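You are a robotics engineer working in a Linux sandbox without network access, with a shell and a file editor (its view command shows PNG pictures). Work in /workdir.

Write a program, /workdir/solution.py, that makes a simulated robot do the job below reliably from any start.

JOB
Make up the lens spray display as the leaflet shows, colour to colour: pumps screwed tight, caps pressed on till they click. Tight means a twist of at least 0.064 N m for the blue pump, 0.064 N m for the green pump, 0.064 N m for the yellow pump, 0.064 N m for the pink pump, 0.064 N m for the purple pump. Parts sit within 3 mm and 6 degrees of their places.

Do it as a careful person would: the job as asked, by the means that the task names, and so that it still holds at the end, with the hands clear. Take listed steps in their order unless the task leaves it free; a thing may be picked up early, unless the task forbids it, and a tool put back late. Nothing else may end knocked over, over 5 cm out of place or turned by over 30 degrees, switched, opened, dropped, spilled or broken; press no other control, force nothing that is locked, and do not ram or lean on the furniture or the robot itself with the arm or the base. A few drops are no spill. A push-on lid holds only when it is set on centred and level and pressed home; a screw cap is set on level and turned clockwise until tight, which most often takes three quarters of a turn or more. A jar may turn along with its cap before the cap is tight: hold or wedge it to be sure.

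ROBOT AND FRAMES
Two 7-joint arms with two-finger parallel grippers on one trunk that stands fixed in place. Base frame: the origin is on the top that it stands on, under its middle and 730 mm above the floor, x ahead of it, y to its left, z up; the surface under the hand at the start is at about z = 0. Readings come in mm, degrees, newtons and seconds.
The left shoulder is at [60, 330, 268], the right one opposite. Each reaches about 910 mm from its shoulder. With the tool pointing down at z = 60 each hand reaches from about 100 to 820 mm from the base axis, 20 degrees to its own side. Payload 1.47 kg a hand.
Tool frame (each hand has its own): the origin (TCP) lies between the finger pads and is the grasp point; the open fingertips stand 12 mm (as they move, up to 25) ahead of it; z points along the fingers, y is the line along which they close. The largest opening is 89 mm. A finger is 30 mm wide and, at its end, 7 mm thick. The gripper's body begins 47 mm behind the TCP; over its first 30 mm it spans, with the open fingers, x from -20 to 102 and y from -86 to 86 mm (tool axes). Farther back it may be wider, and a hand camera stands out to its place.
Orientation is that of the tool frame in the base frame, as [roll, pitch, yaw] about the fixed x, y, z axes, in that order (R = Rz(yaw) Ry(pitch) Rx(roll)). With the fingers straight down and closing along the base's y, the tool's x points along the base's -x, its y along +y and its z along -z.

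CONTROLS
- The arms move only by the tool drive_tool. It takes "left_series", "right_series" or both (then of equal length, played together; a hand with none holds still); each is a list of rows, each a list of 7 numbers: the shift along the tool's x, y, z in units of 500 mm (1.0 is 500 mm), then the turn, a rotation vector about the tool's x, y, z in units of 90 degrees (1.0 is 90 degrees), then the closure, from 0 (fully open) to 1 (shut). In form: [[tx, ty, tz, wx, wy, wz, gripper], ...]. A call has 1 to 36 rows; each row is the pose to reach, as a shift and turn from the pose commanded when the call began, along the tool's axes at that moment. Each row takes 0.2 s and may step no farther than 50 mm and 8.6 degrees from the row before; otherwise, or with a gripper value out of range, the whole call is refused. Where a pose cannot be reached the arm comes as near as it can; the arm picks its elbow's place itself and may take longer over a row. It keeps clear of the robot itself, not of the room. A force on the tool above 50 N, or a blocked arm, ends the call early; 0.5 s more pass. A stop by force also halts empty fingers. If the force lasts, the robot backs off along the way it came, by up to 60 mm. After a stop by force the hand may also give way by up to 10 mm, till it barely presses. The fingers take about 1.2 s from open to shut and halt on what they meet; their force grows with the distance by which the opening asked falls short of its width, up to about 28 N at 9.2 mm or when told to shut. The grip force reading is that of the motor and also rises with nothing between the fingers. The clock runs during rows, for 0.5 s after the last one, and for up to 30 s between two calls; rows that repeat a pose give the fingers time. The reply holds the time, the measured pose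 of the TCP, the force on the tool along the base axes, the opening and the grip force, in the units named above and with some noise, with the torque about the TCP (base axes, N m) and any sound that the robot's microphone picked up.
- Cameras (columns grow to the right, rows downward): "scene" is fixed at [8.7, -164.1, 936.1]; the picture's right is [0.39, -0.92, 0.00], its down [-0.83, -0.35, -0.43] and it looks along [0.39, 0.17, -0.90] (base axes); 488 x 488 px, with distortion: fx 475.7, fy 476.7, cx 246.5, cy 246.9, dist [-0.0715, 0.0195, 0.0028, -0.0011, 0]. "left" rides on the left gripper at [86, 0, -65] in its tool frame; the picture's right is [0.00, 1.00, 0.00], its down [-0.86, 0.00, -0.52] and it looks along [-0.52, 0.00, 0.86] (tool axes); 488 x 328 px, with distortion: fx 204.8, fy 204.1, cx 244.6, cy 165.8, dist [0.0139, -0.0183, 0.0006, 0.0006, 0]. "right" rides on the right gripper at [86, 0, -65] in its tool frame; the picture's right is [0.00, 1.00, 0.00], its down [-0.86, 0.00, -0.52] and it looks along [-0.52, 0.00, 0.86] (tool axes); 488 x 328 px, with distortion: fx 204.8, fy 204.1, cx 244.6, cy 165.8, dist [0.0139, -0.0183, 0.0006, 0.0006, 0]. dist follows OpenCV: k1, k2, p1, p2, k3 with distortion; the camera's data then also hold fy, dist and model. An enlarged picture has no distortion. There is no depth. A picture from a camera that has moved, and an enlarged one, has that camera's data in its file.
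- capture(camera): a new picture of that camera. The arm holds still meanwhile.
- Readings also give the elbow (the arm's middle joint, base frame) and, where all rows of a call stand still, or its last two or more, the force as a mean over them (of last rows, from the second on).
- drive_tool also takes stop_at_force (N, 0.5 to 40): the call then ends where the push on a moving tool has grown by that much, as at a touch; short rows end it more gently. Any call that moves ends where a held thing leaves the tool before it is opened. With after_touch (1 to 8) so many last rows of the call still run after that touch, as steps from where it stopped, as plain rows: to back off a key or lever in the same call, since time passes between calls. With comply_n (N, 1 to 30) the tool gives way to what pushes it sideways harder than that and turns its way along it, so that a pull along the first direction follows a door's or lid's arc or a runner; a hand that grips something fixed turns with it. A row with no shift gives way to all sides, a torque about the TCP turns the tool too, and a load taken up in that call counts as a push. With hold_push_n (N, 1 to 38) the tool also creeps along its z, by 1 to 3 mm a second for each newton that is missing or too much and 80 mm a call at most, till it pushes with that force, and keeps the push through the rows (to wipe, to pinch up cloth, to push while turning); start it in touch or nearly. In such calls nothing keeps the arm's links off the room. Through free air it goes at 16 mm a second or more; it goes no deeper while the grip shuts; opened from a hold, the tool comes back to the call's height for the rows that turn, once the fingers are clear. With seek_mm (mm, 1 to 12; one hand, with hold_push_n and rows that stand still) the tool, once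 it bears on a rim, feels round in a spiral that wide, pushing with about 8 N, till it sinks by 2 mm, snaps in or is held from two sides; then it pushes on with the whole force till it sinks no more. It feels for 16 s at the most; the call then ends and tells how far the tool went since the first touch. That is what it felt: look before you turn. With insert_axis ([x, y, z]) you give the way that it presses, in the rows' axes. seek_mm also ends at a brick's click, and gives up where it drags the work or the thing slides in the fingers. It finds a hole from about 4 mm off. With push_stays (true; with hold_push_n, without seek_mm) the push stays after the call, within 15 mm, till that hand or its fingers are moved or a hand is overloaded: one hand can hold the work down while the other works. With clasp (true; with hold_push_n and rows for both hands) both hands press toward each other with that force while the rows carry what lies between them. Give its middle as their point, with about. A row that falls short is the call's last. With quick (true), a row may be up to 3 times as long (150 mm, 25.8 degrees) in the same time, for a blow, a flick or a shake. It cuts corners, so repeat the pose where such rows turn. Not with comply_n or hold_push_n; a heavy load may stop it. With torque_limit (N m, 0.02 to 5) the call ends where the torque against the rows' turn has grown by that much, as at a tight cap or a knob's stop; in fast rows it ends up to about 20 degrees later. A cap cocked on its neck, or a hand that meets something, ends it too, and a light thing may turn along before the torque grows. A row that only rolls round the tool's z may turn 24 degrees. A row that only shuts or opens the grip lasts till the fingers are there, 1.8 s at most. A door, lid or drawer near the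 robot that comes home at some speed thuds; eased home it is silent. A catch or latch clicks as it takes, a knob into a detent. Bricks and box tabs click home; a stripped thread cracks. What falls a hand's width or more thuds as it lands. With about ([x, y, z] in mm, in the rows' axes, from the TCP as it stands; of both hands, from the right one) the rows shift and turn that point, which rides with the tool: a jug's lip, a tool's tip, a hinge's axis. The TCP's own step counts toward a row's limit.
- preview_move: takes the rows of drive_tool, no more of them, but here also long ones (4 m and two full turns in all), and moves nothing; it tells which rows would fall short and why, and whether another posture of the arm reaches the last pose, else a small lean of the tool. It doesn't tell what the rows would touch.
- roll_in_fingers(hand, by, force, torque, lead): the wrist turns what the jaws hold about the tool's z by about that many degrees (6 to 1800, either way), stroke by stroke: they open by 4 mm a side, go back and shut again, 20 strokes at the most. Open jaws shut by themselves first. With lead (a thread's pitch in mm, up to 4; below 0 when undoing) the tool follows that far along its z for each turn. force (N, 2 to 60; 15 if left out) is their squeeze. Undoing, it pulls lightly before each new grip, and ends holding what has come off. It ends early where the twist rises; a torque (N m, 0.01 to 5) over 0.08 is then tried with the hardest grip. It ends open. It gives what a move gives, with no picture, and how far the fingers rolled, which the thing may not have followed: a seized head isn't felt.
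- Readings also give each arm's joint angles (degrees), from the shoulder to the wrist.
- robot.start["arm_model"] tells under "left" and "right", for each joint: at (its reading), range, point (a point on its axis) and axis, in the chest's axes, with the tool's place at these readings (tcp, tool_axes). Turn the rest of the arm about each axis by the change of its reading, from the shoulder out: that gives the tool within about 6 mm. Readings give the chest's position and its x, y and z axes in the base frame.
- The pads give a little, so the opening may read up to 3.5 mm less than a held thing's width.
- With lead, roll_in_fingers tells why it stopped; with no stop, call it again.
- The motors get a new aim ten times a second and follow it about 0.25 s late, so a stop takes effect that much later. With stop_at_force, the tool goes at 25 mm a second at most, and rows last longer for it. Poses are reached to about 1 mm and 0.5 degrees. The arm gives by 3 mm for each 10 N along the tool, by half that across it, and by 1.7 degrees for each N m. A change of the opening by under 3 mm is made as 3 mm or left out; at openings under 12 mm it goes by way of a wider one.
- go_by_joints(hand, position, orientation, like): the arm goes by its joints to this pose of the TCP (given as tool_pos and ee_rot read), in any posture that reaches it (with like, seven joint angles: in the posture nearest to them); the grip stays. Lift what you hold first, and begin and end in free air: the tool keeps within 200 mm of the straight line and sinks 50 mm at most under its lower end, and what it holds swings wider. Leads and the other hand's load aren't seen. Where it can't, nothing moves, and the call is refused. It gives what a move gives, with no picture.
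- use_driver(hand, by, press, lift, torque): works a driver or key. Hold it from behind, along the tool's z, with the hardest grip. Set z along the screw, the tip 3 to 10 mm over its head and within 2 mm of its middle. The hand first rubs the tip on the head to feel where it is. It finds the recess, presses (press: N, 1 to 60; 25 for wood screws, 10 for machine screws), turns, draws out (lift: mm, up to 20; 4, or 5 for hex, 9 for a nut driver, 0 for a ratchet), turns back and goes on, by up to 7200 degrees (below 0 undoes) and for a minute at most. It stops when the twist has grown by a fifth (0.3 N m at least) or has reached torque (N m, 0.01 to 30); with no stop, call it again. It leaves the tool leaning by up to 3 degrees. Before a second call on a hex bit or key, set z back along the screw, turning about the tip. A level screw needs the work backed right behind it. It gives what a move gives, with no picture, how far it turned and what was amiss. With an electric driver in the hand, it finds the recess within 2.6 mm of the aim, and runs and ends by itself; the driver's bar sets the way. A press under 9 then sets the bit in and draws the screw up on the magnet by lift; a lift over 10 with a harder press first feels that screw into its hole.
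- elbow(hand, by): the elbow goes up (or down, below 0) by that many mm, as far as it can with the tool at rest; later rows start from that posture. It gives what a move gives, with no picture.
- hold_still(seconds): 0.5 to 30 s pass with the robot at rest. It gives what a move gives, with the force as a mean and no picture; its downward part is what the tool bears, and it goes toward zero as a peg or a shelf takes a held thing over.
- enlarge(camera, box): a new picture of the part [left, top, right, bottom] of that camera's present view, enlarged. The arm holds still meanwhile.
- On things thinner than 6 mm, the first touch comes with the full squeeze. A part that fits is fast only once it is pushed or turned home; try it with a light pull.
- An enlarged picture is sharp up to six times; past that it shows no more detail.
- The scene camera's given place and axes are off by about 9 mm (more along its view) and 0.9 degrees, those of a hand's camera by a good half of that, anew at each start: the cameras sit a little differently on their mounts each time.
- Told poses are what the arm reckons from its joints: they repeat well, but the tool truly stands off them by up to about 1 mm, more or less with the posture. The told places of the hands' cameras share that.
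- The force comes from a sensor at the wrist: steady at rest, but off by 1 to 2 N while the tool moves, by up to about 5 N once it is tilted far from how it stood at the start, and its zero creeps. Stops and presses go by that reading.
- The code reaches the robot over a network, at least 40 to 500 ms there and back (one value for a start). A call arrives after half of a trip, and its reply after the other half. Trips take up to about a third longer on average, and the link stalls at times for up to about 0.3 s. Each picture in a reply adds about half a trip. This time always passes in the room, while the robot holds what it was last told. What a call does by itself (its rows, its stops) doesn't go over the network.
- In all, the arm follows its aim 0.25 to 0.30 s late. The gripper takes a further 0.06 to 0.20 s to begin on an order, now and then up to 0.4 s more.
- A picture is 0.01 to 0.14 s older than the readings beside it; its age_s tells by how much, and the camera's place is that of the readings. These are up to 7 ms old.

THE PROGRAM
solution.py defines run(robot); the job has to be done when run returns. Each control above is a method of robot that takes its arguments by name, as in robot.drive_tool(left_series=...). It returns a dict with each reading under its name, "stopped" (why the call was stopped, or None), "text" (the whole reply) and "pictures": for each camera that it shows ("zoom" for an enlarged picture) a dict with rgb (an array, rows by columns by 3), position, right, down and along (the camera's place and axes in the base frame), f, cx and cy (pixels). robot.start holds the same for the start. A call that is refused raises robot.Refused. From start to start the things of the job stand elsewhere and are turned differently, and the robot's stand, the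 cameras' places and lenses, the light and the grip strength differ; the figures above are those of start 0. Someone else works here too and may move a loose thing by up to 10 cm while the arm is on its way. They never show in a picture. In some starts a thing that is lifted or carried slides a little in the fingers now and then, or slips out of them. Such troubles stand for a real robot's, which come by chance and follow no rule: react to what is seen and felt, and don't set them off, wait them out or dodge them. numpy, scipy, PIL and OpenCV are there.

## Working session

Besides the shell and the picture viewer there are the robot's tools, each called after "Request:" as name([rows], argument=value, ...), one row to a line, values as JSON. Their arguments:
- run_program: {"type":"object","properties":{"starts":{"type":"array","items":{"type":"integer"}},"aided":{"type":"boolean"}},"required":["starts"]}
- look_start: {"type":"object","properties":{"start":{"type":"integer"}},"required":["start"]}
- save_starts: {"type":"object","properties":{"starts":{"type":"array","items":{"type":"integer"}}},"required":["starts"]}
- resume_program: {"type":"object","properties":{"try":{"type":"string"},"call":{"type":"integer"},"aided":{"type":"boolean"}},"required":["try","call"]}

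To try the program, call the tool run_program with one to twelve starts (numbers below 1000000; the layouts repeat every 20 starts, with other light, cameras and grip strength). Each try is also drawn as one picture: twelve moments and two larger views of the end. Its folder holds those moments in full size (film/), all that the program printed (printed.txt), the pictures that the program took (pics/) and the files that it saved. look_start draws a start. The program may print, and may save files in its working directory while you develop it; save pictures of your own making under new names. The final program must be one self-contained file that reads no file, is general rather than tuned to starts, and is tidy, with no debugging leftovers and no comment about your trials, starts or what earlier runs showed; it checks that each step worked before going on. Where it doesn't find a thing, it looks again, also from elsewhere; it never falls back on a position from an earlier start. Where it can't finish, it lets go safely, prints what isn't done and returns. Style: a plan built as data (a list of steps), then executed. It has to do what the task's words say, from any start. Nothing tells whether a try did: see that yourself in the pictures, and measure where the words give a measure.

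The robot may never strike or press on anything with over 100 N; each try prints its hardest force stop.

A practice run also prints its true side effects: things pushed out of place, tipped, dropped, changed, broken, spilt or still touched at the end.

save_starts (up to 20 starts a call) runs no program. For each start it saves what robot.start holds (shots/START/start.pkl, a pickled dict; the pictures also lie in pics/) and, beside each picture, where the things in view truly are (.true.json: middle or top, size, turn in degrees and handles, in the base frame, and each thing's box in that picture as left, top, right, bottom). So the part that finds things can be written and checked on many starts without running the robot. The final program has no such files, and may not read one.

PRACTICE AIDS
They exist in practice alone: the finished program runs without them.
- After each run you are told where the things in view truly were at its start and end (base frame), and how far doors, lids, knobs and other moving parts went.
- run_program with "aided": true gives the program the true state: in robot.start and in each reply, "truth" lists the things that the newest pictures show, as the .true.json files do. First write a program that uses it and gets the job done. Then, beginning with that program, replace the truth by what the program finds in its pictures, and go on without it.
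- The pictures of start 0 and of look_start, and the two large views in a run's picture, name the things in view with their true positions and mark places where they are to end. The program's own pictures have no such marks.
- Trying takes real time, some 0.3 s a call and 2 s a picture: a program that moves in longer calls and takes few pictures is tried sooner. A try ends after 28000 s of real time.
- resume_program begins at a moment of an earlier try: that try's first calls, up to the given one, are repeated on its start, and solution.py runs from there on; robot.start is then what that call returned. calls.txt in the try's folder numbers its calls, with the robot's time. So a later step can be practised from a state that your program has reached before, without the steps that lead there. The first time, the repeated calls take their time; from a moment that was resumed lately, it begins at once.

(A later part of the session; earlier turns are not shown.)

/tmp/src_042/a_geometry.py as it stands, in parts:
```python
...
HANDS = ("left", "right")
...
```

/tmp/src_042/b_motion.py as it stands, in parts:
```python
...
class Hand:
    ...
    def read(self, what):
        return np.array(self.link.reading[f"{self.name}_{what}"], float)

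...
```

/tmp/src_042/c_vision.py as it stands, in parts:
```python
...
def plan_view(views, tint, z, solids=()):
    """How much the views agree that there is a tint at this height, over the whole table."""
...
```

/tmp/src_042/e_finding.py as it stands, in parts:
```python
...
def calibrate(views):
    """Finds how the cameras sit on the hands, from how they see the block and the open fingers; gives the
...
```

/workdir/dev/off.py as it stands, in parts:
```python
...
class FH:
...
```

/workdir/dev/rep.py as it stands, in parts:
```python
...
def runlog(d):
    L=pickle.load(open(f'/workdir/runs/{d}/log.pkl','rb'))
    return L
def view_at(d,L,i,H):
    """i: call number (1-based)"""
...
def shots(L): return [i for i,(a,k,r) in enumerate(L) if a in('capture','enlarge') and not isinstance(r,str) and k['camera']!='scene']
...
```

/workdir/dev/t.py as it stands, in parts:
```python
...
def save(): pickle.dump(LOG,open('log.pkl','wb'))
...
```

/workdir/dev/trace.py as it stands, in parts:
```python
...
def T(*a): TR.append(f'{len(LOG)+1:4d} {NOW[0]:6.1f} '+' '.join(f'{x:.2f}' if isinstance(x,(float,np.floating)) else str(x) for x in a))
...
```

```bash
cd /workdir; cat src/d_models.py src/f_bench.py; cat dev/rep.py
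```

```text
# ---------------------------------------------------------------- the things

# A part's z is its axis. Its origin is the middle of its foot; for a pump, of its collar's foot.
BOTTLE_HEIGHT = 77.0
SHOULDER = 66.0
COLLAR_HEIGHT = 16.0
COLLAR_RADIUS = 11.4
PUMP_HEIGHT = 34.0
TUBE_LENGTH = 48.5
BLOCK_HEIGHT = 28.0
HOLDER_HEIGHT = 56.0
CARD_HEIGHT = 160.0
SLOT_DEPTH = 20.0

# Places in the block's frame.
POCKETS = {colour: shift(50.0 * (k - 2), -12, 8) for k, colour in enumerate(COLOURS)}
SLOT = shift(0, 27, 8)

LEAFLET_SHEET = shift(z=5.5) @ turn(x=60)


def post(radius, low, high):
    return shift(), (-radius, -radius, low), (radius, radius, high), True


# What each kind of thing fills: the frame of each piece, and its low and high corners.
BULK = {
    "block": [(shift(), (-130, -40, 0), (130, 40, BLOCK_HEIGHT))],
    "holder": [(shift(), (-135, -22, 0), (135, 22, HOLDER_HEIGHT))],
    "stand": [(shift(), (-110, -20, 0), (110, 20, 20))],
    "card": [(shift(), (-100, -1.5, 0), (100, 1.5, CARD_HEIGHT))],
    "leaflet": [(LEAFLET_SHEET, (-210, 0, -8), (210, 297, 0)), (shift(), (-210, 30, 0), (210, 193, 40)),
                (shift(), (-210, 90, 0), (210, 193, 150))],
    "bottle": [(shift(), (-14, -14, 0), (14, 14, SHOULDER)), post(7.8, SHOULDER, BOTTLE_HEIGHT)],
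    "pump": [post(COLLAR_RADIUS, 0, COLLAR_HEIGHT), post(7.5, 0, PUMP_HEIGHT), post(1.5, -TUBE_LENGTH, 0)],
    "cap": [post(10, 0, 24)],
}
CARD_SWAY = shift(), (-100, -6.5, 100), (100, 6.5, CARD_HEIGHT)     # it can lean either way in its stand


def rod(radius, low, high, tint, ends="both", spacing=4):
    return prism(circle(radius, count=28 if radius > 9 else 16 if radius > 3 else 8), low, high, tint, spacing, ends)


def card_corner():
    """The foot of the card's end face on the side of its x."""
    out, ring = np.array([1.0, 0, 0]), np.array([(99.4, -1.5, 60), (99.4, -1.5, 0), (99.4, 1.5, 0), (99.4, 1.5, 60)])
    return joined([edge(a, b, out, -out, "white", spacing) for a, b, spacing in zip(ring, ring[1:], (10, 0.3, 10))])


CARD_TOP = mark(oblong(200, 3), CARD_HEIGHT, "white", 8)


@lru_cache(maxsize=None)
def outline(kind, colour=None, filled=(), pale="white"):
    """The edges by which a thing is known in pictures. Filled names the pockets that hold their bottles;
    pale is the tint in which a pump's white parts show."""
    if kind == "block":
        parts = [prism(oblong(260, 80), 0, BLOCK_HEIGHT, "wood", 16),
                 mark(oblong(203, 4.4, *SLOT[:2, 3]), BLOCK_HEIGHT, "dark", 8)]
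        for tint, pocket in POCKETS.items():
            parts += [outline("bottle", tint).moved(pocket).above(BLOCK_HEIGHT + 2) if tint in filled
                      else mark(oblong(29, 29, *pocket[:2, 3]), BLOCK_HEIGHT, "dark", 4),
                      mark(oblong(29, 9, pocket[0, 3], -33.5), BLOCK_HEIGHT, tint, 6)]
    elif kind == "holder":
        parts = [mark(circle(3, 55 * k, count=8), HOLDER_HEIGHT, "dark") for k in range(-2, 3)]
        parts.append(prism(oblong(270, 44), 0, HOLDER_HEIGHT, "wood", 12))
    elif kind == "stand":
        parts = [prism(oblong(220, 40), 0, 20, "wood", 10)]
    elif kind == "card":
        face = joined([mark(oblong(200, 48, 0, 136), 1.5, "navy", 6), mark(oblong(200, 92, 0, 66), 1.5, "white", 12),
                       mark(circle(18, -21, 80), 1.5, "dark"), mark(circle(18, 21, 80), 1.5, "dark")]).moved(turn(x=90))
        parts = [face, face.moved(turn(z=180)), CARD_TOP]
    elif kind == "leaflet":
        parts = [mark(oblong(420, 297, 0, 148.5), 0, "white", 12).moved(LEAFLET_SHEET)]
    elif kind == "bottle":
        corners = np.vstack([apply(turn(z=90 * k), [(13.8, 12.2, 0), (12.2, 13.8, 0)])[:, :2] for k in range(4)])
        label = mark(oblong(19.6, 32.4), 14.05, "white", 4).moved(shift(z=41.8) @ turn(x=90))
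        parts = [prism(corners, 0.8, 64.5, colour, 5), rod(7.8, 70, BOTTLE_HEIGHT, colour, "high"),
                 mark(circle(5.3), BOTTLE_HEIGHT, "dark")] + [label.moved(turn(z=90 * k)) for k in range(4)]
    elif kind == "pump":
        parts = [rod(COLLAR_RADIUS, 0, COLLAR_HEIGHT, colour), rod(7.2, 16.5, 21, pale, "high"),
                 rod(6.6, 24, PUMP_HEIGHT - 0.3, pale), rod(1.5, -TUBE_LENGTH, -5, pale, "low", 8)]
    else:
        parts = [rod(10, 0, 24, colour)]
    return joined(parts)


CAP_MOUTH = mark(circle(8.3), 0, "dark").moved(turn(x=180))
CAP_FLIPPED = shift(z=24) @ turn(x=180)


def finger_edges(width):
    """Those edges of the two open fingers that stand out against the background."""
    tip, pad, (x, y, _) = fingertip(width), width / 2, np.eye(3)
    lines = [((15, pad + 6.3, tip - 1.4), (15, pad + 2.7, tip - 1.4), x, 0.5),
             ((15, pad + 7, tip - 11), (15, pad + 7, tip - 3), x, 1.5),
             ((10, pad, tip - 2), (-10, pad, tip - 2), -y, 3), ((-15, pad, tip - 6), (-15, pad, tip - 26), -y, 3)]
    mirror = np.array([1, -1, 1])
    lines += [(b * mirror, a * mirror, face * mirror, spacing) for a, b, face, spacing in lines]
    return joined([edge(np.array(a), np.array(b), face, -face, "dark", spacing) for a, b, face, spacing in lines])


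@dataclass(eq=False)
class Thing:
    kind: str
    colour: str = None
    pose: np.ndarray = None
    base: object = None         # what it is fixed to, and so moves with
    lost: bool = True           # whether it has to be looked for
    searches: int = 0           # how often it has been looked for in vain
    failed: tuple = ()          # the tool's poses at which taking it went wrong
    filled: tuple = ()          # of the block: the pockets that hold their bottles

    def __str__(self):
        return f"{self.colour or ''} {self.kind}".strip()

    @property
    def edges(self):
        return outline(self.kind, self.colour, self.filled)

    @property
    def corners(self):
        """The corners of its bulk, in its own frame."""
        return np.vstack([apply(frame, list(product(*zip(low, high)))) for frame, low, high, *_ in BULK[self.kind]])

    def solids(self, pose=None):
        """Its bulk at a pose, or else where it rests."""
        pieces = BULK[self.kind] + [CARD_SWAY] * (self.kind == "card" and pose is None and not self.base)
        pose = self.pose if pose is None else pose
        return [] if pose is None else [box(pose @ frame, *shape) for frame, *shape in pieces]

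    def spheres(self):
        """Small spheres along the edges of its bulk, in its own frame."""
        points = []
        for corners in self.corners.reshape(-1, 8, 3):
            for a, b in ((a, a + step) for a in range(8) for step in (1, 2, 4) if not a & step):
                points += list(np.linspace(corners[a], corners[b], int(norm(corners[a] - corners[b]) / 14) + 2))
        points = np.unique(np.round(points, 1), axis=0)
        return np.c_[points, np.zeros(len(points))]


# ---------------------------------------------------------------- the bench

HOVER = 100.0
SURE, LIKELY, UNLIKELY = 0.45, 0.33, 0.15

# The arms keep over these till the table has been looked at, and over the last on every way through the air.
UNSEEN = [box(shift(), (x, -600, 0), (900, 900, z)) for x, z in ((100, 170), (520, 215), (590, 275))]
LOOSE_THINGS = box(shift(), (100, -450, 0), (700, 450, 85))


def lookout(x, y, z, yaw, tilt):
    """The tool's pose that puts its camera at a place."""
    return shift(x, y, z) @ aim(yaw, tilt) @ shift(*-CAMERA_PLACE)


PARKING = {"left": lookout(330, 400, 400, -90, 10), "right": lookout(330, -400, 400, 90, 10)}
LOOKOUTS = {"left": [(480, 130, 420, -15, 22), (330, 60, 370, -70, 22), (190, 130, 370, 25, 22)],
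            "right": [(190, -130, 370, -25, 22), (330, -90, 370, 70, 22), (480, -170, 420, 15, 22)]}


class Bench:
    """The two hands, and what is known of the things on the table."""

    def __init__(self, robot):
        self.link = Link(robot)
        self.hands = [Hand(self.link, name) for name in HANDS]
        self.block, self.holder, self.card = Thing("block"), Thing("holder"), Thing("card")
        self.stand = Thing("stand", base=self.card, lost=False)
        self.parts = {(kind, colour): Thing(kind, colour) for kind in ("bottle", "pump", "cap") for colour in COLOURS}
        self.things = [self.block, self.holder, self.card, self.stand, *self.parts.values()]
        self.fixtures = MAST + PEDESTALS + UNSEEN
        self.surveyed = False
        self.holder_home = None     # where the holder stood before it was slid aside
        self.done = set()           # the parts that are fitted for good, and the other steps that are over
        self.tours = 0
        self.rng = np.random.default_rng(0)
        for hand in self.hands:
            space = Space(hand.arm, self.fixtures, NO_ARM, FULL_OPENING)
            hand.parking = space.postures([PARKING[hand.name]], hand.joints)[0]

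    def solids(self, *without):
        """All that is in the way, but for the things named and those in the hands."""
        without += tuple(hand.load for hand in self.hands)
        return self.fixtures + [solid for thing in self.things if thing not in without for solid in thing.solids()]

    def move(self, thing, pose):
        """Notes a thing's new pose, and moves along what is fixed to it."""
        for rider in self.riders(thing):
            rider.pose = pose @ inverse(thing.pose) @ rider.pose
        thing.pose, thing.lost, thing.searches = pose, False, 0

    def riders(self, thing):
        return [rider for rider in self.things if rider.base is thing]

    def put_on_block(self, part):
        part.base = self.block
        self.block.filled = tuple(rider.colour for rider in self.riders(self.block) if rider.kind == "bottle")

    def take_off_block(self, part):
        part.base, part.lost = None, True
        self.block.filled = tuple(rider.colour for rider in self.riders(self.block) if rider.kind == "bottle")
        self.done.discard(part)

    def other(self, hand):
        return self.hands[hand is self.hands[0]]

    # ---- ways through the air

    def space(self, hand, width, *without):
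        """The room of a hand while the other is parked."""
        other = self.other(hand)
        return Space(hand.arm, self.solids(*without), other.spheres(other.parking), width)

    def go(self, hand, postures):
        """Takes the arm, with its load, to the first of the postures that it can get to. Where the arm
        leaves its route, a new one is planned from there."""
        other, load, upright = self.other(hand), None, None
        if hand.load:
            load = hand.load.spheres()
            load[:, :3] = apply(inverse(hand.grasp), load[:, :3])
            if hand.load.kind in ("bottle", "card") and lean(hand.load_pose) < 15:
                upright = hand.grasp[2, :3]
        space = Space(hand.arm, self.solids() + [LOOSE_THINGS], other.spheres(other.joints), hand.width, load)
        for _ in range(6):
            routes = (space.route(hand.joints, posture, self.rng, upright) for posture in postures[:3])
            route = next((route for route in routes if route is not None), None)
            if route is None:
                break
            followed = all(hand.swing(start, end) for start, end in zip(route, route[1:]))
            if followed or not differ(hand.pose, hand.arm.tool(route)[-1], 5, 2):
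                return
        raise Trouble(f"the {hand.name} arm finds no way there")

    def is_parked(self, hand):
        return abs(hand.joints - hand.parking).max() < 10

    def park(self, hand):
        if not self.is_parked(hand):
            self.go(hand, [hand.parking])

    def travel(self, hand, postures):
        self.park(self.other(hand))
        self.go(hand, postures)

    def nearer_first(self, *poses):
        """The hands, the one on the side of the poses first; the one at work is a little ahead."""
        y = np.mean([pose[1, 3] for pose in poses])
        return sorted(self.hands, key=lambda hand: 60 * self.is_parked(hand) - hand.arm.side * y)

    # ---- looking

    def look(self, hand, *close_ups):
        """A picture from the hand, and an enlarged one round each set of points."""
        wide = self.view(hand, self.link.call("capture", camera=hand.name)["pictures"][hand.name])
        return [wide] + [self.enlarge(hand, wide.box_round(points)) for points in close_ups]

    def look_with_both(self, hand, points):
        return self.look(hand, points) + self.look(self.other(hand), points)

    def enlarge(self, hand, part):
        return self.view(hand, self.link.call("enlarge", camera=hand.name, box=part)["pictures"]["zoom"])

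    def view(self, hand, picture):
        other = self.other(hand)
        return View(picture, hand, other.spheres(other.joints))

    def tour(self):
        """Takes each hand round its lookouts, placed a little otherwise each time, and gives the views from each."""
        spread = np.array([30, 30, 15, 15, 4]) * (self.tours > 0)
        self.tours += 1
        for hand in self.hands:
            if hand.load:
                continue
            if hand.width < FULL_OPENING - 3:
                hand.grip(FULL_OPENING)
            space = self.space(hand, FULL_OPENING)
            for place in (*LOOKOUTS[hand.name], None):
                if place is None:
                    self.park(hand)
                else:
                    postures = space.postures([lookout(*place + spread * self.rng.uniform(-1, 1, 5))], hand.joints)
                    if not len(postures):
                        continue
                    (self.travel if self.surveyed else self.go)(hand, postures)
                yield self.look(hand) + [self.enlarge(hand, part) for part in ([0, 0, 298, 200], [190, 0, 488, 200])]

    def find(self, thing, views):
        """The best match for a thing anywhere in the views; it counts for less if they show little of it."""
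        if thing.kind == "block":
            score, pose = find_block(views, thing, self.hiders(thing, *self.riders(thing)))
        elif thing.kind == "holder":
            score, pose = find_holder(views)
        elif thing.kind == "card":
            score, pose = find_card(views)
        else:
            others = [part for part in self.parts.values() if part.colour == thing.colour and not part.lost]
            score, pose = find_part(views, thing, self.hiders(thing), [part for part in others if part is not thing])
        if score:
            score *= min(1, 3 * max(view.sees(apply(pose, thing.edges.point)).mean() for view in views))
        return score, pose

    def hiders(self, *without):
        """All that can stand in a line of sight, but for the things named."""
        held = [hand for hand in self.hands if hand.load and hand.load not in without]
        return self.solids(*without) + [solid for hand in held for solid in hand.load.solids(hand.load_pose)]

    def refind(self, thing, views, least=LIKELY, trust=LIKELY):
        """Fits a thing anew where it was. If it fits less than least there, looks for it all over the views.
        A new pose is taken only if it fits better than trust."""
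        score, pose = match_in_place(views, thing, self.hiders(thing)) if thing.pose is not None else (0.0, None)
        if score < least:
            (score, pose), least = self.find(thing, views), max(least, trust)
        if score > trust:
            self.move(thing, pose)
        thing.lost = score < least
        return score

    def watch(self, views, *besides):
        """Follows the loose things that are near and in plain view, since someone may have moved them."""
        wide = views[0]
        for thing in self.things:
            if thing.base or thing.lost or thing in (*besides, self.stand, *(hand.load for hand in self.hands)):
                continue
            corners = apply(thing.pose, thing.corners)
            near = norm(corners - wide.pose[:3, 3]).min() < 330
            if near and wide.sees(corners, self.hiders(thing, *self.riders(thing))).mean() > 0.8:
                self.refind(thing, views, UNLIKELY, SURE)

    def search(self, wanted):
        """Goes round the lookouts till the wanted things are found, and those that turn out to have moved too."""
        given_up = [thing for thing in self.things if thing.lost and thing not in wanted]
        for thing in wanted:
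            thing.searches += 1
        views = []
        for more in self.tour():
            views = views[-6:] + more
            self.watch(more)
            lost = [thing for thing in self.things if thing.lost and thing not in given_up]
            for thing in lost:
                least = SURE if thing.searches < 2 else LIKELY
                if len(views) > 3:
                    self.refind(thing, views, least, least)
            if not any(thing.lost for thing in lost):
                break
"""views of a traced run (rgb from the PNGs), cameras calibrated as in the run"""
exec(open('/workdir/dev/off.py').read())
import os
def runlog(d):
    L=pickle.load(open(f'/workdir/runs/{d}/log.pkl','rb'))
    return L
def view_at(d,L,i,H):
    """i: call number (1-based)"""
    a,k,r=L[i];last=next(L[j][2] for j in range(i,-1,-1) if not isinstance(L[j][2],str) and 'left_tool_pos' in L[j][2])
    h=H[k['camera']];h.set(last);name,p=list(r['pictures'].items())[0]
    allf=sorted([f for f in glob.glob(f'/workdir/runs/{d}/pics/*.png') if not os.path.basename(f).startswith('000')],key=lambda f:int(os.path.basename(f).split('_')[0]))
    n=sum(len(x[2].get('pictures',{})) for x in L[1:i] if not isinstance(x[2],str))
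    fs=[allf[n]];assert fs[0].endswith(name+'.png'),(fs,name)
    p=dict(p,rgb=np.array(Image.open(fs[0]).convert('RGB')))
    v=View(p,h,NO_ARM);v.box=k.get('box');v.i=i;v.truth={t['name']:t for t in r.get('truth',[])};return v
def shots(L): return [i for i,(a,k,r) in enumerate(L) if a in('capture','enlarge') and not isinstance(r,str) and k['camera']!='scene']
def opened(d):
    L=runlog(d);H={n:FH(n) for n in HANDS};c=f'/tmp/cal_{d}.pkl'
    if os.path.exists(c):
        m,blk=pickle.load(open(c,'rb'))
        for n in H: H[n].mount,H[n].cast=m[n]
    else:
        V=[view_at(d,L,i,H) for i in shots(L)[:24]]
        blk=calibrate(V);pickle.dump(({n:(H[n].mount,H[n].cast) for n in H},blk),open(c,'wb'))
    return L,H,blk
```

```bash
cd /workdir; cat src/i_steps.py src/j_plan.py; grep -c UNDONE /tmp/dry300.txt; grep UNDONE /tmp/dry300.txt | cut -c1-200; ls runs 2>/dev/null | tail -5; ls
```

```text
# ---------------------------------------------------------------- the steps

TIGHT_TWIST = 0.11      # N m
SCREW_OPENING = 32.0
SCREW_HOLDS = 36.0, 30.5    # the TCP's first and least height over the shoulder
CARD_ASIDES = (0, 0), (0, 0), (0, 0.8), (0, -0.8), (1, 0), (-1.5, 0), (0, 1.5), (0, -1.5)
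CARD_OPENING = 36.0
CARD_PLAY = 7.0


def survey(bench, *_):
    """Looks the table over with both hands, sets the cameras right and finds everything."""
    for hand in bench.hands:
        if hand.height < 310:
            hand.rise(320 - hand.height)
    bench.park(bench.hands[1])
    views = [view for more in bench.tour() for view in more]
    bench.move(bench.block, calibrate(views))
    for thing in (bench.holder, bench.card):
        score, pose = bench.find(thing, views)
        if score < LIKELY:
            raise Trouble(f"the {thing} is not found")
        thing.pose, thing.lost = pose, False
    bench.stand.pose = flat(*bench.card.pose[:2, 3], heading(bench.card.pose[:, 0]))
    leaflets = find_leaflets(views)
    if not leaflets:
        raise Trouble("the leaflet is not found")
    bench.fixtures = MAST + PEDESTALS + [solid for pose in leaflets for solid in Thing("leaflet").solids(pose)]
    bench.fixtures = bench.fixtures + find_clutter(views, bench.solids(), leaflets)
    bench.surveyed = True
    for part in bench.parts.values():
        bench.refind(part, views)


def clear_round_block(bench, *_):
    """Lays aside the parts that the fingers can get at now, but could not once the display stands."""
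    seated = [solid for part in bench.parts.values() for solid in part.solids(bench.block.pose @ seat_of(part))]
    for part in bench.parts.values():
        if part.kind != "bottle" and not part.lost and norm(part.pose[:3, 3] - bench.block.pose[:3, 3]) < 220:
            others = bench.solids(bench.holder, *bench.parts.values())
            if not len(pick_costs(others + seated, part, AMPLE_GAP)[0]):
                lay_aside(bench, part, AMPLE_GAP)


def place(bench, part, insist):
    """Fetches a part and lowers it into its seat; gives the hand, which still holds it, its pose and what was heard."""
    hand = fetch(bench, part, spins(part, bench.block.pose @ seat_of(part)), insist)
    return hand, *insert(bench, hand)


def seat_bottle(bench, bottle, insist):
    hand, pose, _ = place(bench, bottle, insist)
    let_go(bench, hand, pose)
    bench.put_on_block(bottle)
    views = bench.look(hand, apply(bottle.pose, bottle.corners))
    if not is_seated(bench, views, sight_block(bench, hand, views), bottle):
        bench.take_off_block(bottle)
        raise Trouble(f"the {bottle} does not sit in its pocket")


def fit_pump(bench, pump, insist):
    if bench.parts["bottle", pump.colour] not in bench.done:
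        raise Trouble("its bottle is not in its pocket")
    if not pump.base:
        hand, pose, _ = place(bench, pump, insist)
        let_go(bench, hand, pose)
        bench.put_on_block(pump)
    screw(bench, pump)


def screwing_stroke(bench, pump):
    """A hand, its posture over the pump and the turn that it has room for from there."""
    low = bench.block.pose @ POCKETS[pump.colour] @ shift(z=SHOULDER + SCREW_HOLDS[1] - 1)
    options = []
    for hand in bench.nearer_first(low):
        space, arm = bench.space(hand, SCREW_OPENING, pump), hand.arm
        clockwise = np.sign(arm.axes[6] @ arm.tool_upright[:3, 2])
        for posture in [p for yaw in (0, 180) for p in space.postures(down_to(low @ aim(yaw)), hand.joints)[:1]]:
            postures = np.tile(posture, (65, 1))
            postures[:, 6] = clockwise * np.arange(-160, 161, 5)
            free = (space.hand_gap(shift(z=-HOVER) @ arm.tool(postures)) > 3) & (space.link_gap(postures) > 0)
            runs = np.flatnonzero(np.diff(np.r_[0, free, 0])).reshape(-1, 2)
            options += [(5.0 * (end - first - 1), hand, postures[first]) for first, end in runs]
        if max([angle for angle, *_ in options], default=0) >= 120:
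            break
    angle, hand, posture = max(options, key=lambda option: option[0], default=(0, None, None))
    if angle < 30:
        raise Trouble(f"there is no room to turn the {pump}")
    return hand, posture, angle


def stands_down(bench, hand, pump):
    """Whether the collar of a pump between the open fingers is seen to be down on its bottle."""
    views = bench.look(hand, apply(pump.pose, pump.corners))
    score, height = offset_from(bench, views, sight_block(bench, hand, views), pump)
    return score > UNLIKELY and height < 2.5


def screw(bench, pump):
    """Turns a pump that stands on its bottle clockwise till it is down and twice holds the twist asked."""
    hand, posture, stroke = screwing_stroke(bench, pump)
    hand.grip(SCREW_OPENING)
    bench.travel(hand, [posture])
    yaw, before, home = heading(hand.pose[:, 0]) + 180, bench.block.pose, POCKETS[pump.colour] @ shift(z=SHOULDER)
    foot = (sight_block(bench, hand, bench.look(hand, apply(pump.pose, pump.corners))) @ home)[:3, 3]
    if differ(before, bench.block.pose, 10, 5):
        raise Trouble("the block is not where it was")
    pump.pose = bench.block.pose @ home
    hold, turned, stops = SCREW_HOLDS[0], 0.0, 0
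    while turned < 1500 and stops < 4:
        start = shift(*foot + (0, 0, hold)) @ aim(yaw)
        expect_free(hand.line(shift(z=max(0, hand.height - start[2, 3])) @ start, start, stop_at_force=5))
        hand.grip(0)
        if not fills(pump, hand):
            hand.grip(SCREW_OPENING)
            bench.take_off_block(pump)
            raise Trouble(f"the {pump} is not on its bottle")
        wrist = hand.joints[6]
        angle, pace = (min(stroke, 60), 6) if stops else (stroke, 12)
        stopped = hand.roll(angle, pace, hold_push_n=4, torque_limit=TIGHT_TWIST)["stopped"]
        angle, hold = abs(hand.joints[6] - wrist), max(SCREW_HOLDS[1], hand.height - foot[2])
        hand.grip(SCREW_OPENING)
        if stopped and "torque" not in stopped:
            raise Trouble(stopped)
        turned, stops = turned + angle, (stops * (angle < 45) + 1) * bool(stopped)
        if stops > 1 and (turned > 640 or stands_down(bench, hand, pump)):
            return expect_free(hand.rise(HOVER))
        hand.roll(-angle, 24)
    raise Trouble(f"the {pump} does not come down tight")


def press_cap(bench, cap, insist):
    """Presses a cap on till it clicks. From then on it is never taken again, as that would lift its bottle."""
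    if bench.parts["pump", cap.colour] not in bench.done:
        raise Trouble("its pump is not screwed on")
    hand, pose, heard = place(bench, cap, insist)
    for force in (10, 14, 20):
        if "snap" not in heard:
            heard += hand.rise(-10, pace=1, stop_at_force=force)["text"]
    if "snap" not in heard:
        raise Trouble(f"the {cap} does not click")
    bench.put_on_block(cap)
    bench.done.add(cap)
    let_go(bench, hand, pose)


def put_holder_back(bench, *_):
    home = bench.holder_home
    if home is not None and differ(home, bench.holder.pose, 5, 3) and not slide_holder(bench, home):
        raise Trouble("no hand can get at the holder")


def square_card(hand, pose):
    """Presses the card's edge on the block's top at this pose. That levels it in the fingers and tells how
    high it hangs in them."""
    end = pose @ hand.grasp
    hand.line(shift(z=max(0, hand.height - end[2, 3])) @ end, shift(z=25) @ end, stop_at_force=4)
    stopped = hand.line(shift(z=-26) @ end, pace=2, stop_at_force=10)["stopped"]
    check_load(hand)
    if not stopped or hand.height > end[2, 3] + 25:
        raise Trouble("the card does not come down on the block")
    hand.grasp = shift(z=hand.height - end[2, 3]) @ hand.grasp


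def sight_card(hand, view):
    """Notes where the card's corner is seen to be."""
    guesses = [hand.load_pose @ shift(x, y) for x, y in product(np.arange(-26, 26, 0.5), np.arange(-3, 3.1, 0.5))]
    score, pose = match([view], card_corner(), guesses, (1, 1, 0, 0, 0, 0), give=0.7)
    if score > SURE:
        hand.grasp = inverse(pose) @ hand.pose


def enter_slot(bench, hand):
    """Leads the card into the slot, the corner that the camera sees first; gives its pose there."""
    def tipped(pose, height):
        return pose @ shift(100, 0, height) @ turn(y=2.5) @ shift(-100) @ hand.grasp

    if hand.grasp[0, 0] < 0:
        hand.grasp = turn(z=180) @ hand.grasp
    goal = hang_over_seat(bench, hand)
    for aside in CARD_ASIDES:
        square_card(hand, bench.block.pose @ shift(0, -9, SLOT_DEPTH) @ goal)
        hand.line(shift(z=10) @ hand.pose, tipped(bench.block.pose @ goal, SLOT_DEPTH + 7), pace=8)
        views = bench.look(hand, apply(hand.load_pose, np.c_[oblong(64, 64, 100), np.zeros(4)]))
        sight_card(hand, views[1])
        pose = sight_block(bench, hand, views) @ goal @ shift(*aside)
        floor = pose @ hand.grasp
        entry = tipped(pose, SLOT_DEPTH + 5), tipped(pose, SLOT_DEPTH - 4)
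        if not hand.line(*entry, pace=1, stop_at_force=2.5)["stopped"]:
            hand.line(tipped(pose, 8), shift(z=3) @ floor, shift(z=-5) @ floor, pace=2.5, stop_at_force=3.5)
        check_load(hand)
        if hand.height < floor[2, 3] + 3:
            return bench.block.pose @ goal
        hand.rise(floor[2, 3] + SLOT_DEPTH + 25 - hand.height, pace=8)
    raise Trouble("the card does not go into the slot")


def leave_upright(hand):
    """The slot has play, so the fingers open only a little and leave the card balanced on its edge."""
    hand.grip(CARD_PLAY)
    for height, pace in ((1, 0.2), (35, 4), (HOVER - 36, 30)):
        expect_free(hand.rise(height, pace=pace))


def slot_card(bench, card, insist):
    hand = fetch(bench, card, spins(card, bench.block.pose @ SLOT), insist)
    bench.move(card, enter_slot(bench, hand))
    bench.put_on_block(card)
    hand.load = None
    leave_upright(hand)


def right_card(bench, _, again):
    """Looks from above whether the card stands upright in the slot, and sets it so if it leans."""
    card = bench.card
    way = card.base and best_way(bench, card, card.pose[None], LEAST_GAP)
    if not way:
        raise Trouble("the card is not in the slot")
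    hand = way.hand
    bench.travel(hand, reaching(bench, hand, card, card.pose @ way.grasp))
    for _ in range(3):
        hand.grip(CARD_OPENING)
        views = bench.look(hand, apply(card.pose, card.corners))
        sight_block(bench, hand, views)
        guesses = [card.pose @ turn(x=angle) for angle in np.arange(-5, 5.1, 0.25)]
        score, pose = match(views, CARD_TOP, guesses, (0, 0, 0, 2, 0, 0.3), give=1.2)
        if score > UNLIKELY and lean(pose) < (1.3 if again else 0.7):
            return
        expect_free(hand.line(*down_to(card.pose @ way.grasp), stop_at_force=4))
        hand.grip(0)
        leave_upright(hand)
    raise Trouble("the card does not stand upright")


def inspect(bench, *_):
    """Looks at the display from in front, to see that all is still where it was put."""
    block = bench.block.pose
    for hand, aside in product(bench.nearer_first(block), (0, 80, -80)):
        eye = lookout(*apply(block, (aside, -190, 350)), heading(block[:, 1]), 10)
        postures = bench.space(hand, FULL_OPENING).postures([eye], hand.joints)
        if len(postures) and not hand.load:
            hand.grip(FULL_OPENING)
            bench.travel(hand, postures)
            views = bench.look(hand, apply(block @ SLOT, bench.card.corners * (1.2, 30, 1)))
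            seen = sight_block(bench, hand, views)
            for part in bench.riders(bench.block):
                if part.kind in ("cap", "card") and not is_seated(bench, views, seen, part):
                    raise Trouble(f"the {part} is not seen in its place")
            return
    raise Trouble("no hand gets in front of the display")


def withdraw(bench, *_):
    for hand in bench.hands:
        if hand.load:
            unload(bench, hand)
        bench.park(hand)


# ---------------------------------------------------------------- the plan

MOST_TRIES = 8
MOST_SEARCHES = 3


@dataclass
class Step:
    """Steps of one stage may be done in any order."""
    stage: int
    action: object
    part: Thing = None
    tries: int = 0
    trouble: str = "it was not tried"

    def __str__(self):
        return self.action.__name__.replace("_", " ") + (f" ({self.part})" if self.part else "")

    @property
    def subject(self):
        return self.part or self.action


def make_plan(bench):
    return [Step(1, survey),
            Step(2, clear_round_block),
            *[Step(3, seat_bottle, bench.parts["bottle", colour]) for colour in COLOURS],
            *[Step(4, fit_pump, bench.parts["pump", colour]) for colour in COLOURS],
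            *[Step(5, press_cap, bench.parts["cap", colour]) for colour in COLOURS],
            Step(6, put_holder_back),
            Step(7, slot_card, bench.card),
            Step(8, right_card),
            Step(9, inspect),
            Step(10, withdraw)]


def recover(bench):
    """After a trouble: gets the hands up and, but for the card, empty."""
    for hand in bench.hands:
        part = hand.load
        if part and not fills(part, hand):
            hand.load, part.pose, part.lost = None, None, True
        if not hand.load and hand.closure > 0.99:
            hand.grip(hand.width + 10)
        if hand.height < (235 if part is bench.card else 165):
            hand.rise(HOVER)
    for hand in bench.hands:
        if hand.load and hand.load is not bench.card:
            unload(bench, hand)


def execute(bench, plan):
    """Does the steps stage by stage; one that meets trouble goes to the end of its stage."""
    troubled = False
    while pending := [step for step in plan if step.subject not in bench.done and step.tries < MOST_TRIES]:
        step = min(pending, key=lambda step: (step.stage, step.tries))
        if step.stage > 1 and not bench.surveyed:
            break
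        step.tries += 1
        try:
            if troubled:
                recover(bench)
            wanted = [thing for thing in bench.things if thing.lost
                      and thing.searches < (MOST_SEARCHES if thing in (step.part, bench.block) else 1)]
            if bench.surveyed and wanted:
                bench.search(wanted)
            step.action(bench, step.part, step.tries > 1)
            bench.done.add(step.subject)
            troubled = False
        except Trouble as trouble:
            step.trouble, troubled = str(trouble), True


def run(robot):
    bench = Bench(robot)
    plan = make_plan(bench)
    execute(bench, plan)
    undone = [step for step in plan if step.subject not in bench.done]
    for step in undone:
        print(f"Not done: {step}, since {step.trouble}.")
    if not undone:
        print("The display is made up.")
1
s319 cpu 27 sim 526 UNDONE ['fit pump (purple pump): the left arm finds no way there', 'press cap (purple cap): its pump is not screwed on'] | blue pump:l 10/80 g10.0/6.7; yellow pump:l 20/70 g10.2/6.
042_start50012
042_start50014
042_start50016
042_start50018
042_start50019
dev
last.sh
mont.py
pics
runs
shots
solution.py
src
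start0
truth.py
```

```bash
cd /workdir; cat > /tmp/t16.py <<'E'
exec(open('/workdir/dev/rep.py').read())
import warnings;warnings.simplefilter('ignore')
d=sys.argv[1];L=runlog(d)
H={n:FH(n) for n in HANDS};V=[view_at(d,L,i,H) for i in shots(L)[:24]];calibrate(V)
ims=[]
for t,z in (("wood",4),("wood",20),("navy",136),("white",66)):
    p=plan_view(V,t,z)
    if t=="white": p=(p-8)/6
    ims.append(np.clip(p*255,0,255).astype(np.uint8)[::-1,::-1].T[::1])
im=np.vstack([np.hstack(ims[:2]),np.hstack(ims[2:])])
Image.fromarray(im).resize((im.shape[1]*2,im.shape[0]*2),0).save('/tmp/m.png')
E
python3 /tmp/t16.py 042_start50009; grep s319 /tmp/dry300.txt | cut -c1-100; cat dev/dry.py | head -120
```

```text
s319 cpu 27 sim 526 UNDONE ['fit pump (purple pump): the left arm finds no way there', 'press cap (p
"""planner dry run on the surveyed layouts: kinematic fake robot, no pictures"""
exec(open("/workdir/dev/off.py").read());import warnings;warnings.simplefilter("ignore")
from fake import Fake
import copy
WORLD=pickle.load(open('/workdir/dev/world.pkl','rb'))
V='-v' in sys.argv
def dry(n,world=None,tag=None):
    th,cl=world or WORLD[n];st=copy.deepcopy({k:v for k,v in load(n)[0][2].items() if k!='pictures'});F=Fake(globals(),st);state={'turn':0,'w':0};notes=[]
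    d0=F.drive_tool
    def drive(**k):
        h='left' if 'left_series' in k else 'right';F.r['stopped']=None;F.r['text']='heard: snap'
        if 'torque_limit' in k:
            state['turn']+=k[h+'_series'][-1][5]*90
        if 'hold_push_n' in k and 'torque_limit' in k and state['turn']>750: F.r['stopped']='torque';k[h+'_series']=k[h+'_series'][:1]
        d0(**k)
        F.r[h+'_gripper_width']=max(F.r[h+'_gripper_width'],state['w']);r=dict(F.r);F.r['stopped']=None;return r
    F.drive_tool=drive
    B=Bench(F);g=globals()
    def survey_(b,*_):
        for hand in b.hands:
            if hand.pose[2,3]<310: hand.rise(320-hand.pose[2,3])
            hand.mount=shift(86,0,-65);hand.mount[:3,:3]=np.transpose([[0,1,0],[-.855,0,-.519],[-.519,0,.855]])
        b.park(b.hands[1]);list(b.tour())
        b.fixtures=MAST+PEDESTALS+[(*s[:2],False) for s in cl]
        for k,c,p in th:
            if k=='leaflet': b.fixtures=b.fixtures+Thing(k).solids(p)
            else:
                t=b.parts.get((k,c)) or getattr(b,k);t.pose,t.lost=p,False
        b.stand.pose=shift(z=-3)@b.card.pose
        b.surveyed=True
    Bench.look=lambda *a:[];Bench.enlarge=lambda *a:0;Bench.refind=lambda *a:1;Bench.watch=lambda *a:0
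    g['sight_block']=lambda b,h,v:b.block.pose;g['offset_from']=lambda *a:(1,0)
    g['enter_slot']=lambda b,h:b.block.pose@hang_over_seat(b,h);g['match']=lambda *a,**k:(1,shift())
    def wrapf(name,pre=None,post=None):
        f=g.setdefault('_o_'+name,g[name])
        def w(*a,**k):
            pre and pre(*a);r=f(*a,**k);post and post(r,*a);return r
        w.__name__=name;g[name]=w
    def lam(T): return round(float(np.degrees(np.arccos(np.clip(-T[2,2],-1,1)))))
    def pre_take(b,way,t,*o):
        state['w']=GRIPS[t.kind].width;P=t.pose@way.grasp;Q=way.goal@way.grasp
        gap=lambda T:round(float(b.space(way.hand,state['w']+6,t).hand_gap([T])[0]),1)
        if V or gap(P)<4 or gap(Q)<4 or lam(Q)>65 or (t.kind!='pump' and lam(P)>30): notes.append(f'{t}:{way.hand.name[0]} {lam(P)}/{lam(Q)} g{gap(P)}/{gap(Q)}')
    wrapf('take',pre_take)
    wrapf('lay_aside',None,lambda r,b,p,*a:r and notes.append(f'ASIDE {p}'))
    wrapf('slide_holder',lambda b,goal:notes.append(f'SLIDE {(goal-b.holder.pose)[:2,3].round()}'))
    def post_stroke(r,b,p):
        state['w']=23;state['turn']=0
        if r[2]<200 or V: notes.append(f'stroke {p} {r[2]}')
    wrapf('screwing_stroke',None,post_stroke)
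    plan=make_plan(B);plan[0].action=survey_
    for s in plan:
        def mk(f,s):
            def a(*x):
                try: f(*x)
                except Trouble as e: notes.append(f'!{s}: {e}');raise
            a.__name__=f.__name__;return a
        s.action=mk(s.action,s)
    t0=time.time();execute(B,plan);un=[s for s in plan if s.subject not in B.done]
    print(tag or n,f'cpu {time.time()-t0:.0f} sim {F.r["t"]:.0f}','UNDONE '+str([f'{s}: {s.trouble}' for s in un]) if un else 'ok','|','; '.join(notes)[:900],flush=True)

POOL={k:np.array([apply(p,(0,0,-7*(k=='pump')))[:2] for th,_ in WORLD.values() for kk,c,p in th if kk==k]) for k in('bottle','pump','cap')}
MIN={'bottle':dict(bottle=57,cap=51,pump=52,block=39,holder=36,stand=50,leaflet=25,clutter=25,mast=125,ped=90),
     'cap':dict(bottle=51,cap=41,pump=46,block=26,holder=25,stand=36,leaflet=35,clutter=28,mast=90,ped=95),
     'pump':dict(bottle=52,cap=46,pump=57,block=31,holder=13,stand=40,leaflet=8,clutter=45,mast=110,ped=120)}
def synth(seed):
    r=np.random.default_rng(seed);n=list(WORLD)[seed%len(WORLD)];th,cl=WORLD[n]
    card=[p for k,c,p in th if k=='card'][0]
    out=[(k,c,shift(z=-3)@card if k=='stand' else p) for k,c,p in th if k not in POOL]
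    d2=lambda S,q:min(norm(np.maximum(abs(apply(inverse(s[0]),(*q,s[0][2,3]))[:2])-s[1][:2],0)) for s in S)
    for k in POOL:
        for c in COLOURS:
            while True:
                q=POOL[k][r.integers(len(POOL[k]))]+r.normal(0,25,2);M=MIN[k]
                if q[0]<30 or q[0]>580 or abs(q[1])>375 or norm(q)<M['mast'] or norm(abs(q)-(73,333))<M['ped'] or d2(cl,q)<M['clutter']: continue
                p=flat(*q,r.uniform(0,360))
                if k=='pump': p=p@shift(7,0,COLLAR_RADIUS)@turn(y=90)
                ok=True
                for k2,c2,p2 in out:
                    if k2 in POOL: ok&=norm(q-apply(p2,(0,0,-7*(k2=='pump')))[:2])>M[k2]
                    elif k2=='leaflet': l=apply(inverse(p2),(*q,0));ok&=l[1]<-M[k2]-14*(k=='pump') or abs(l[0])>255
                    elif k2!='card': ok&=d2(Thing(k2).solids(p2)[1:2] if k2=='leaflet' else Thing(k2).solids(p2),q)>M[k2]
                if not ok: continue
                S=[s for k2,c2,p2 in out for s in Thing(k2).solids(p2)]+[(*s[:2],False) for s in cl]
                sp=np.array([(0,0,z,rad) for z,rad in ([(z,1.5) for z in range(-48,0,4)]+[(8,11.4),(20,7.5),(27,7.5)] if k=='pump' else [(14,20 if k=='bottle' else 10)])],float)
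                if Space(None,[(shift(z=100)@s[0],*s[1:]) for s in S],NO_ARM,0).room_gap(apply(shift(z=100)@p,sp[:,:3])[None],sp[:,3])[0]>2: break
            out.append((k,c,p))
    return n,(out,cl)
if __name__=='__main__':
    A=[int(a) for a in sys.argv[1:] if a.isdigit()]
    if '-s' in sys.argv:
        for seed in (range(*A) if '-r' in sys.argv else A):
            n,w=synth(seed);dry(n,w,f's{seed}')
    else:
        for n in A or WORLD: dry(n)
```

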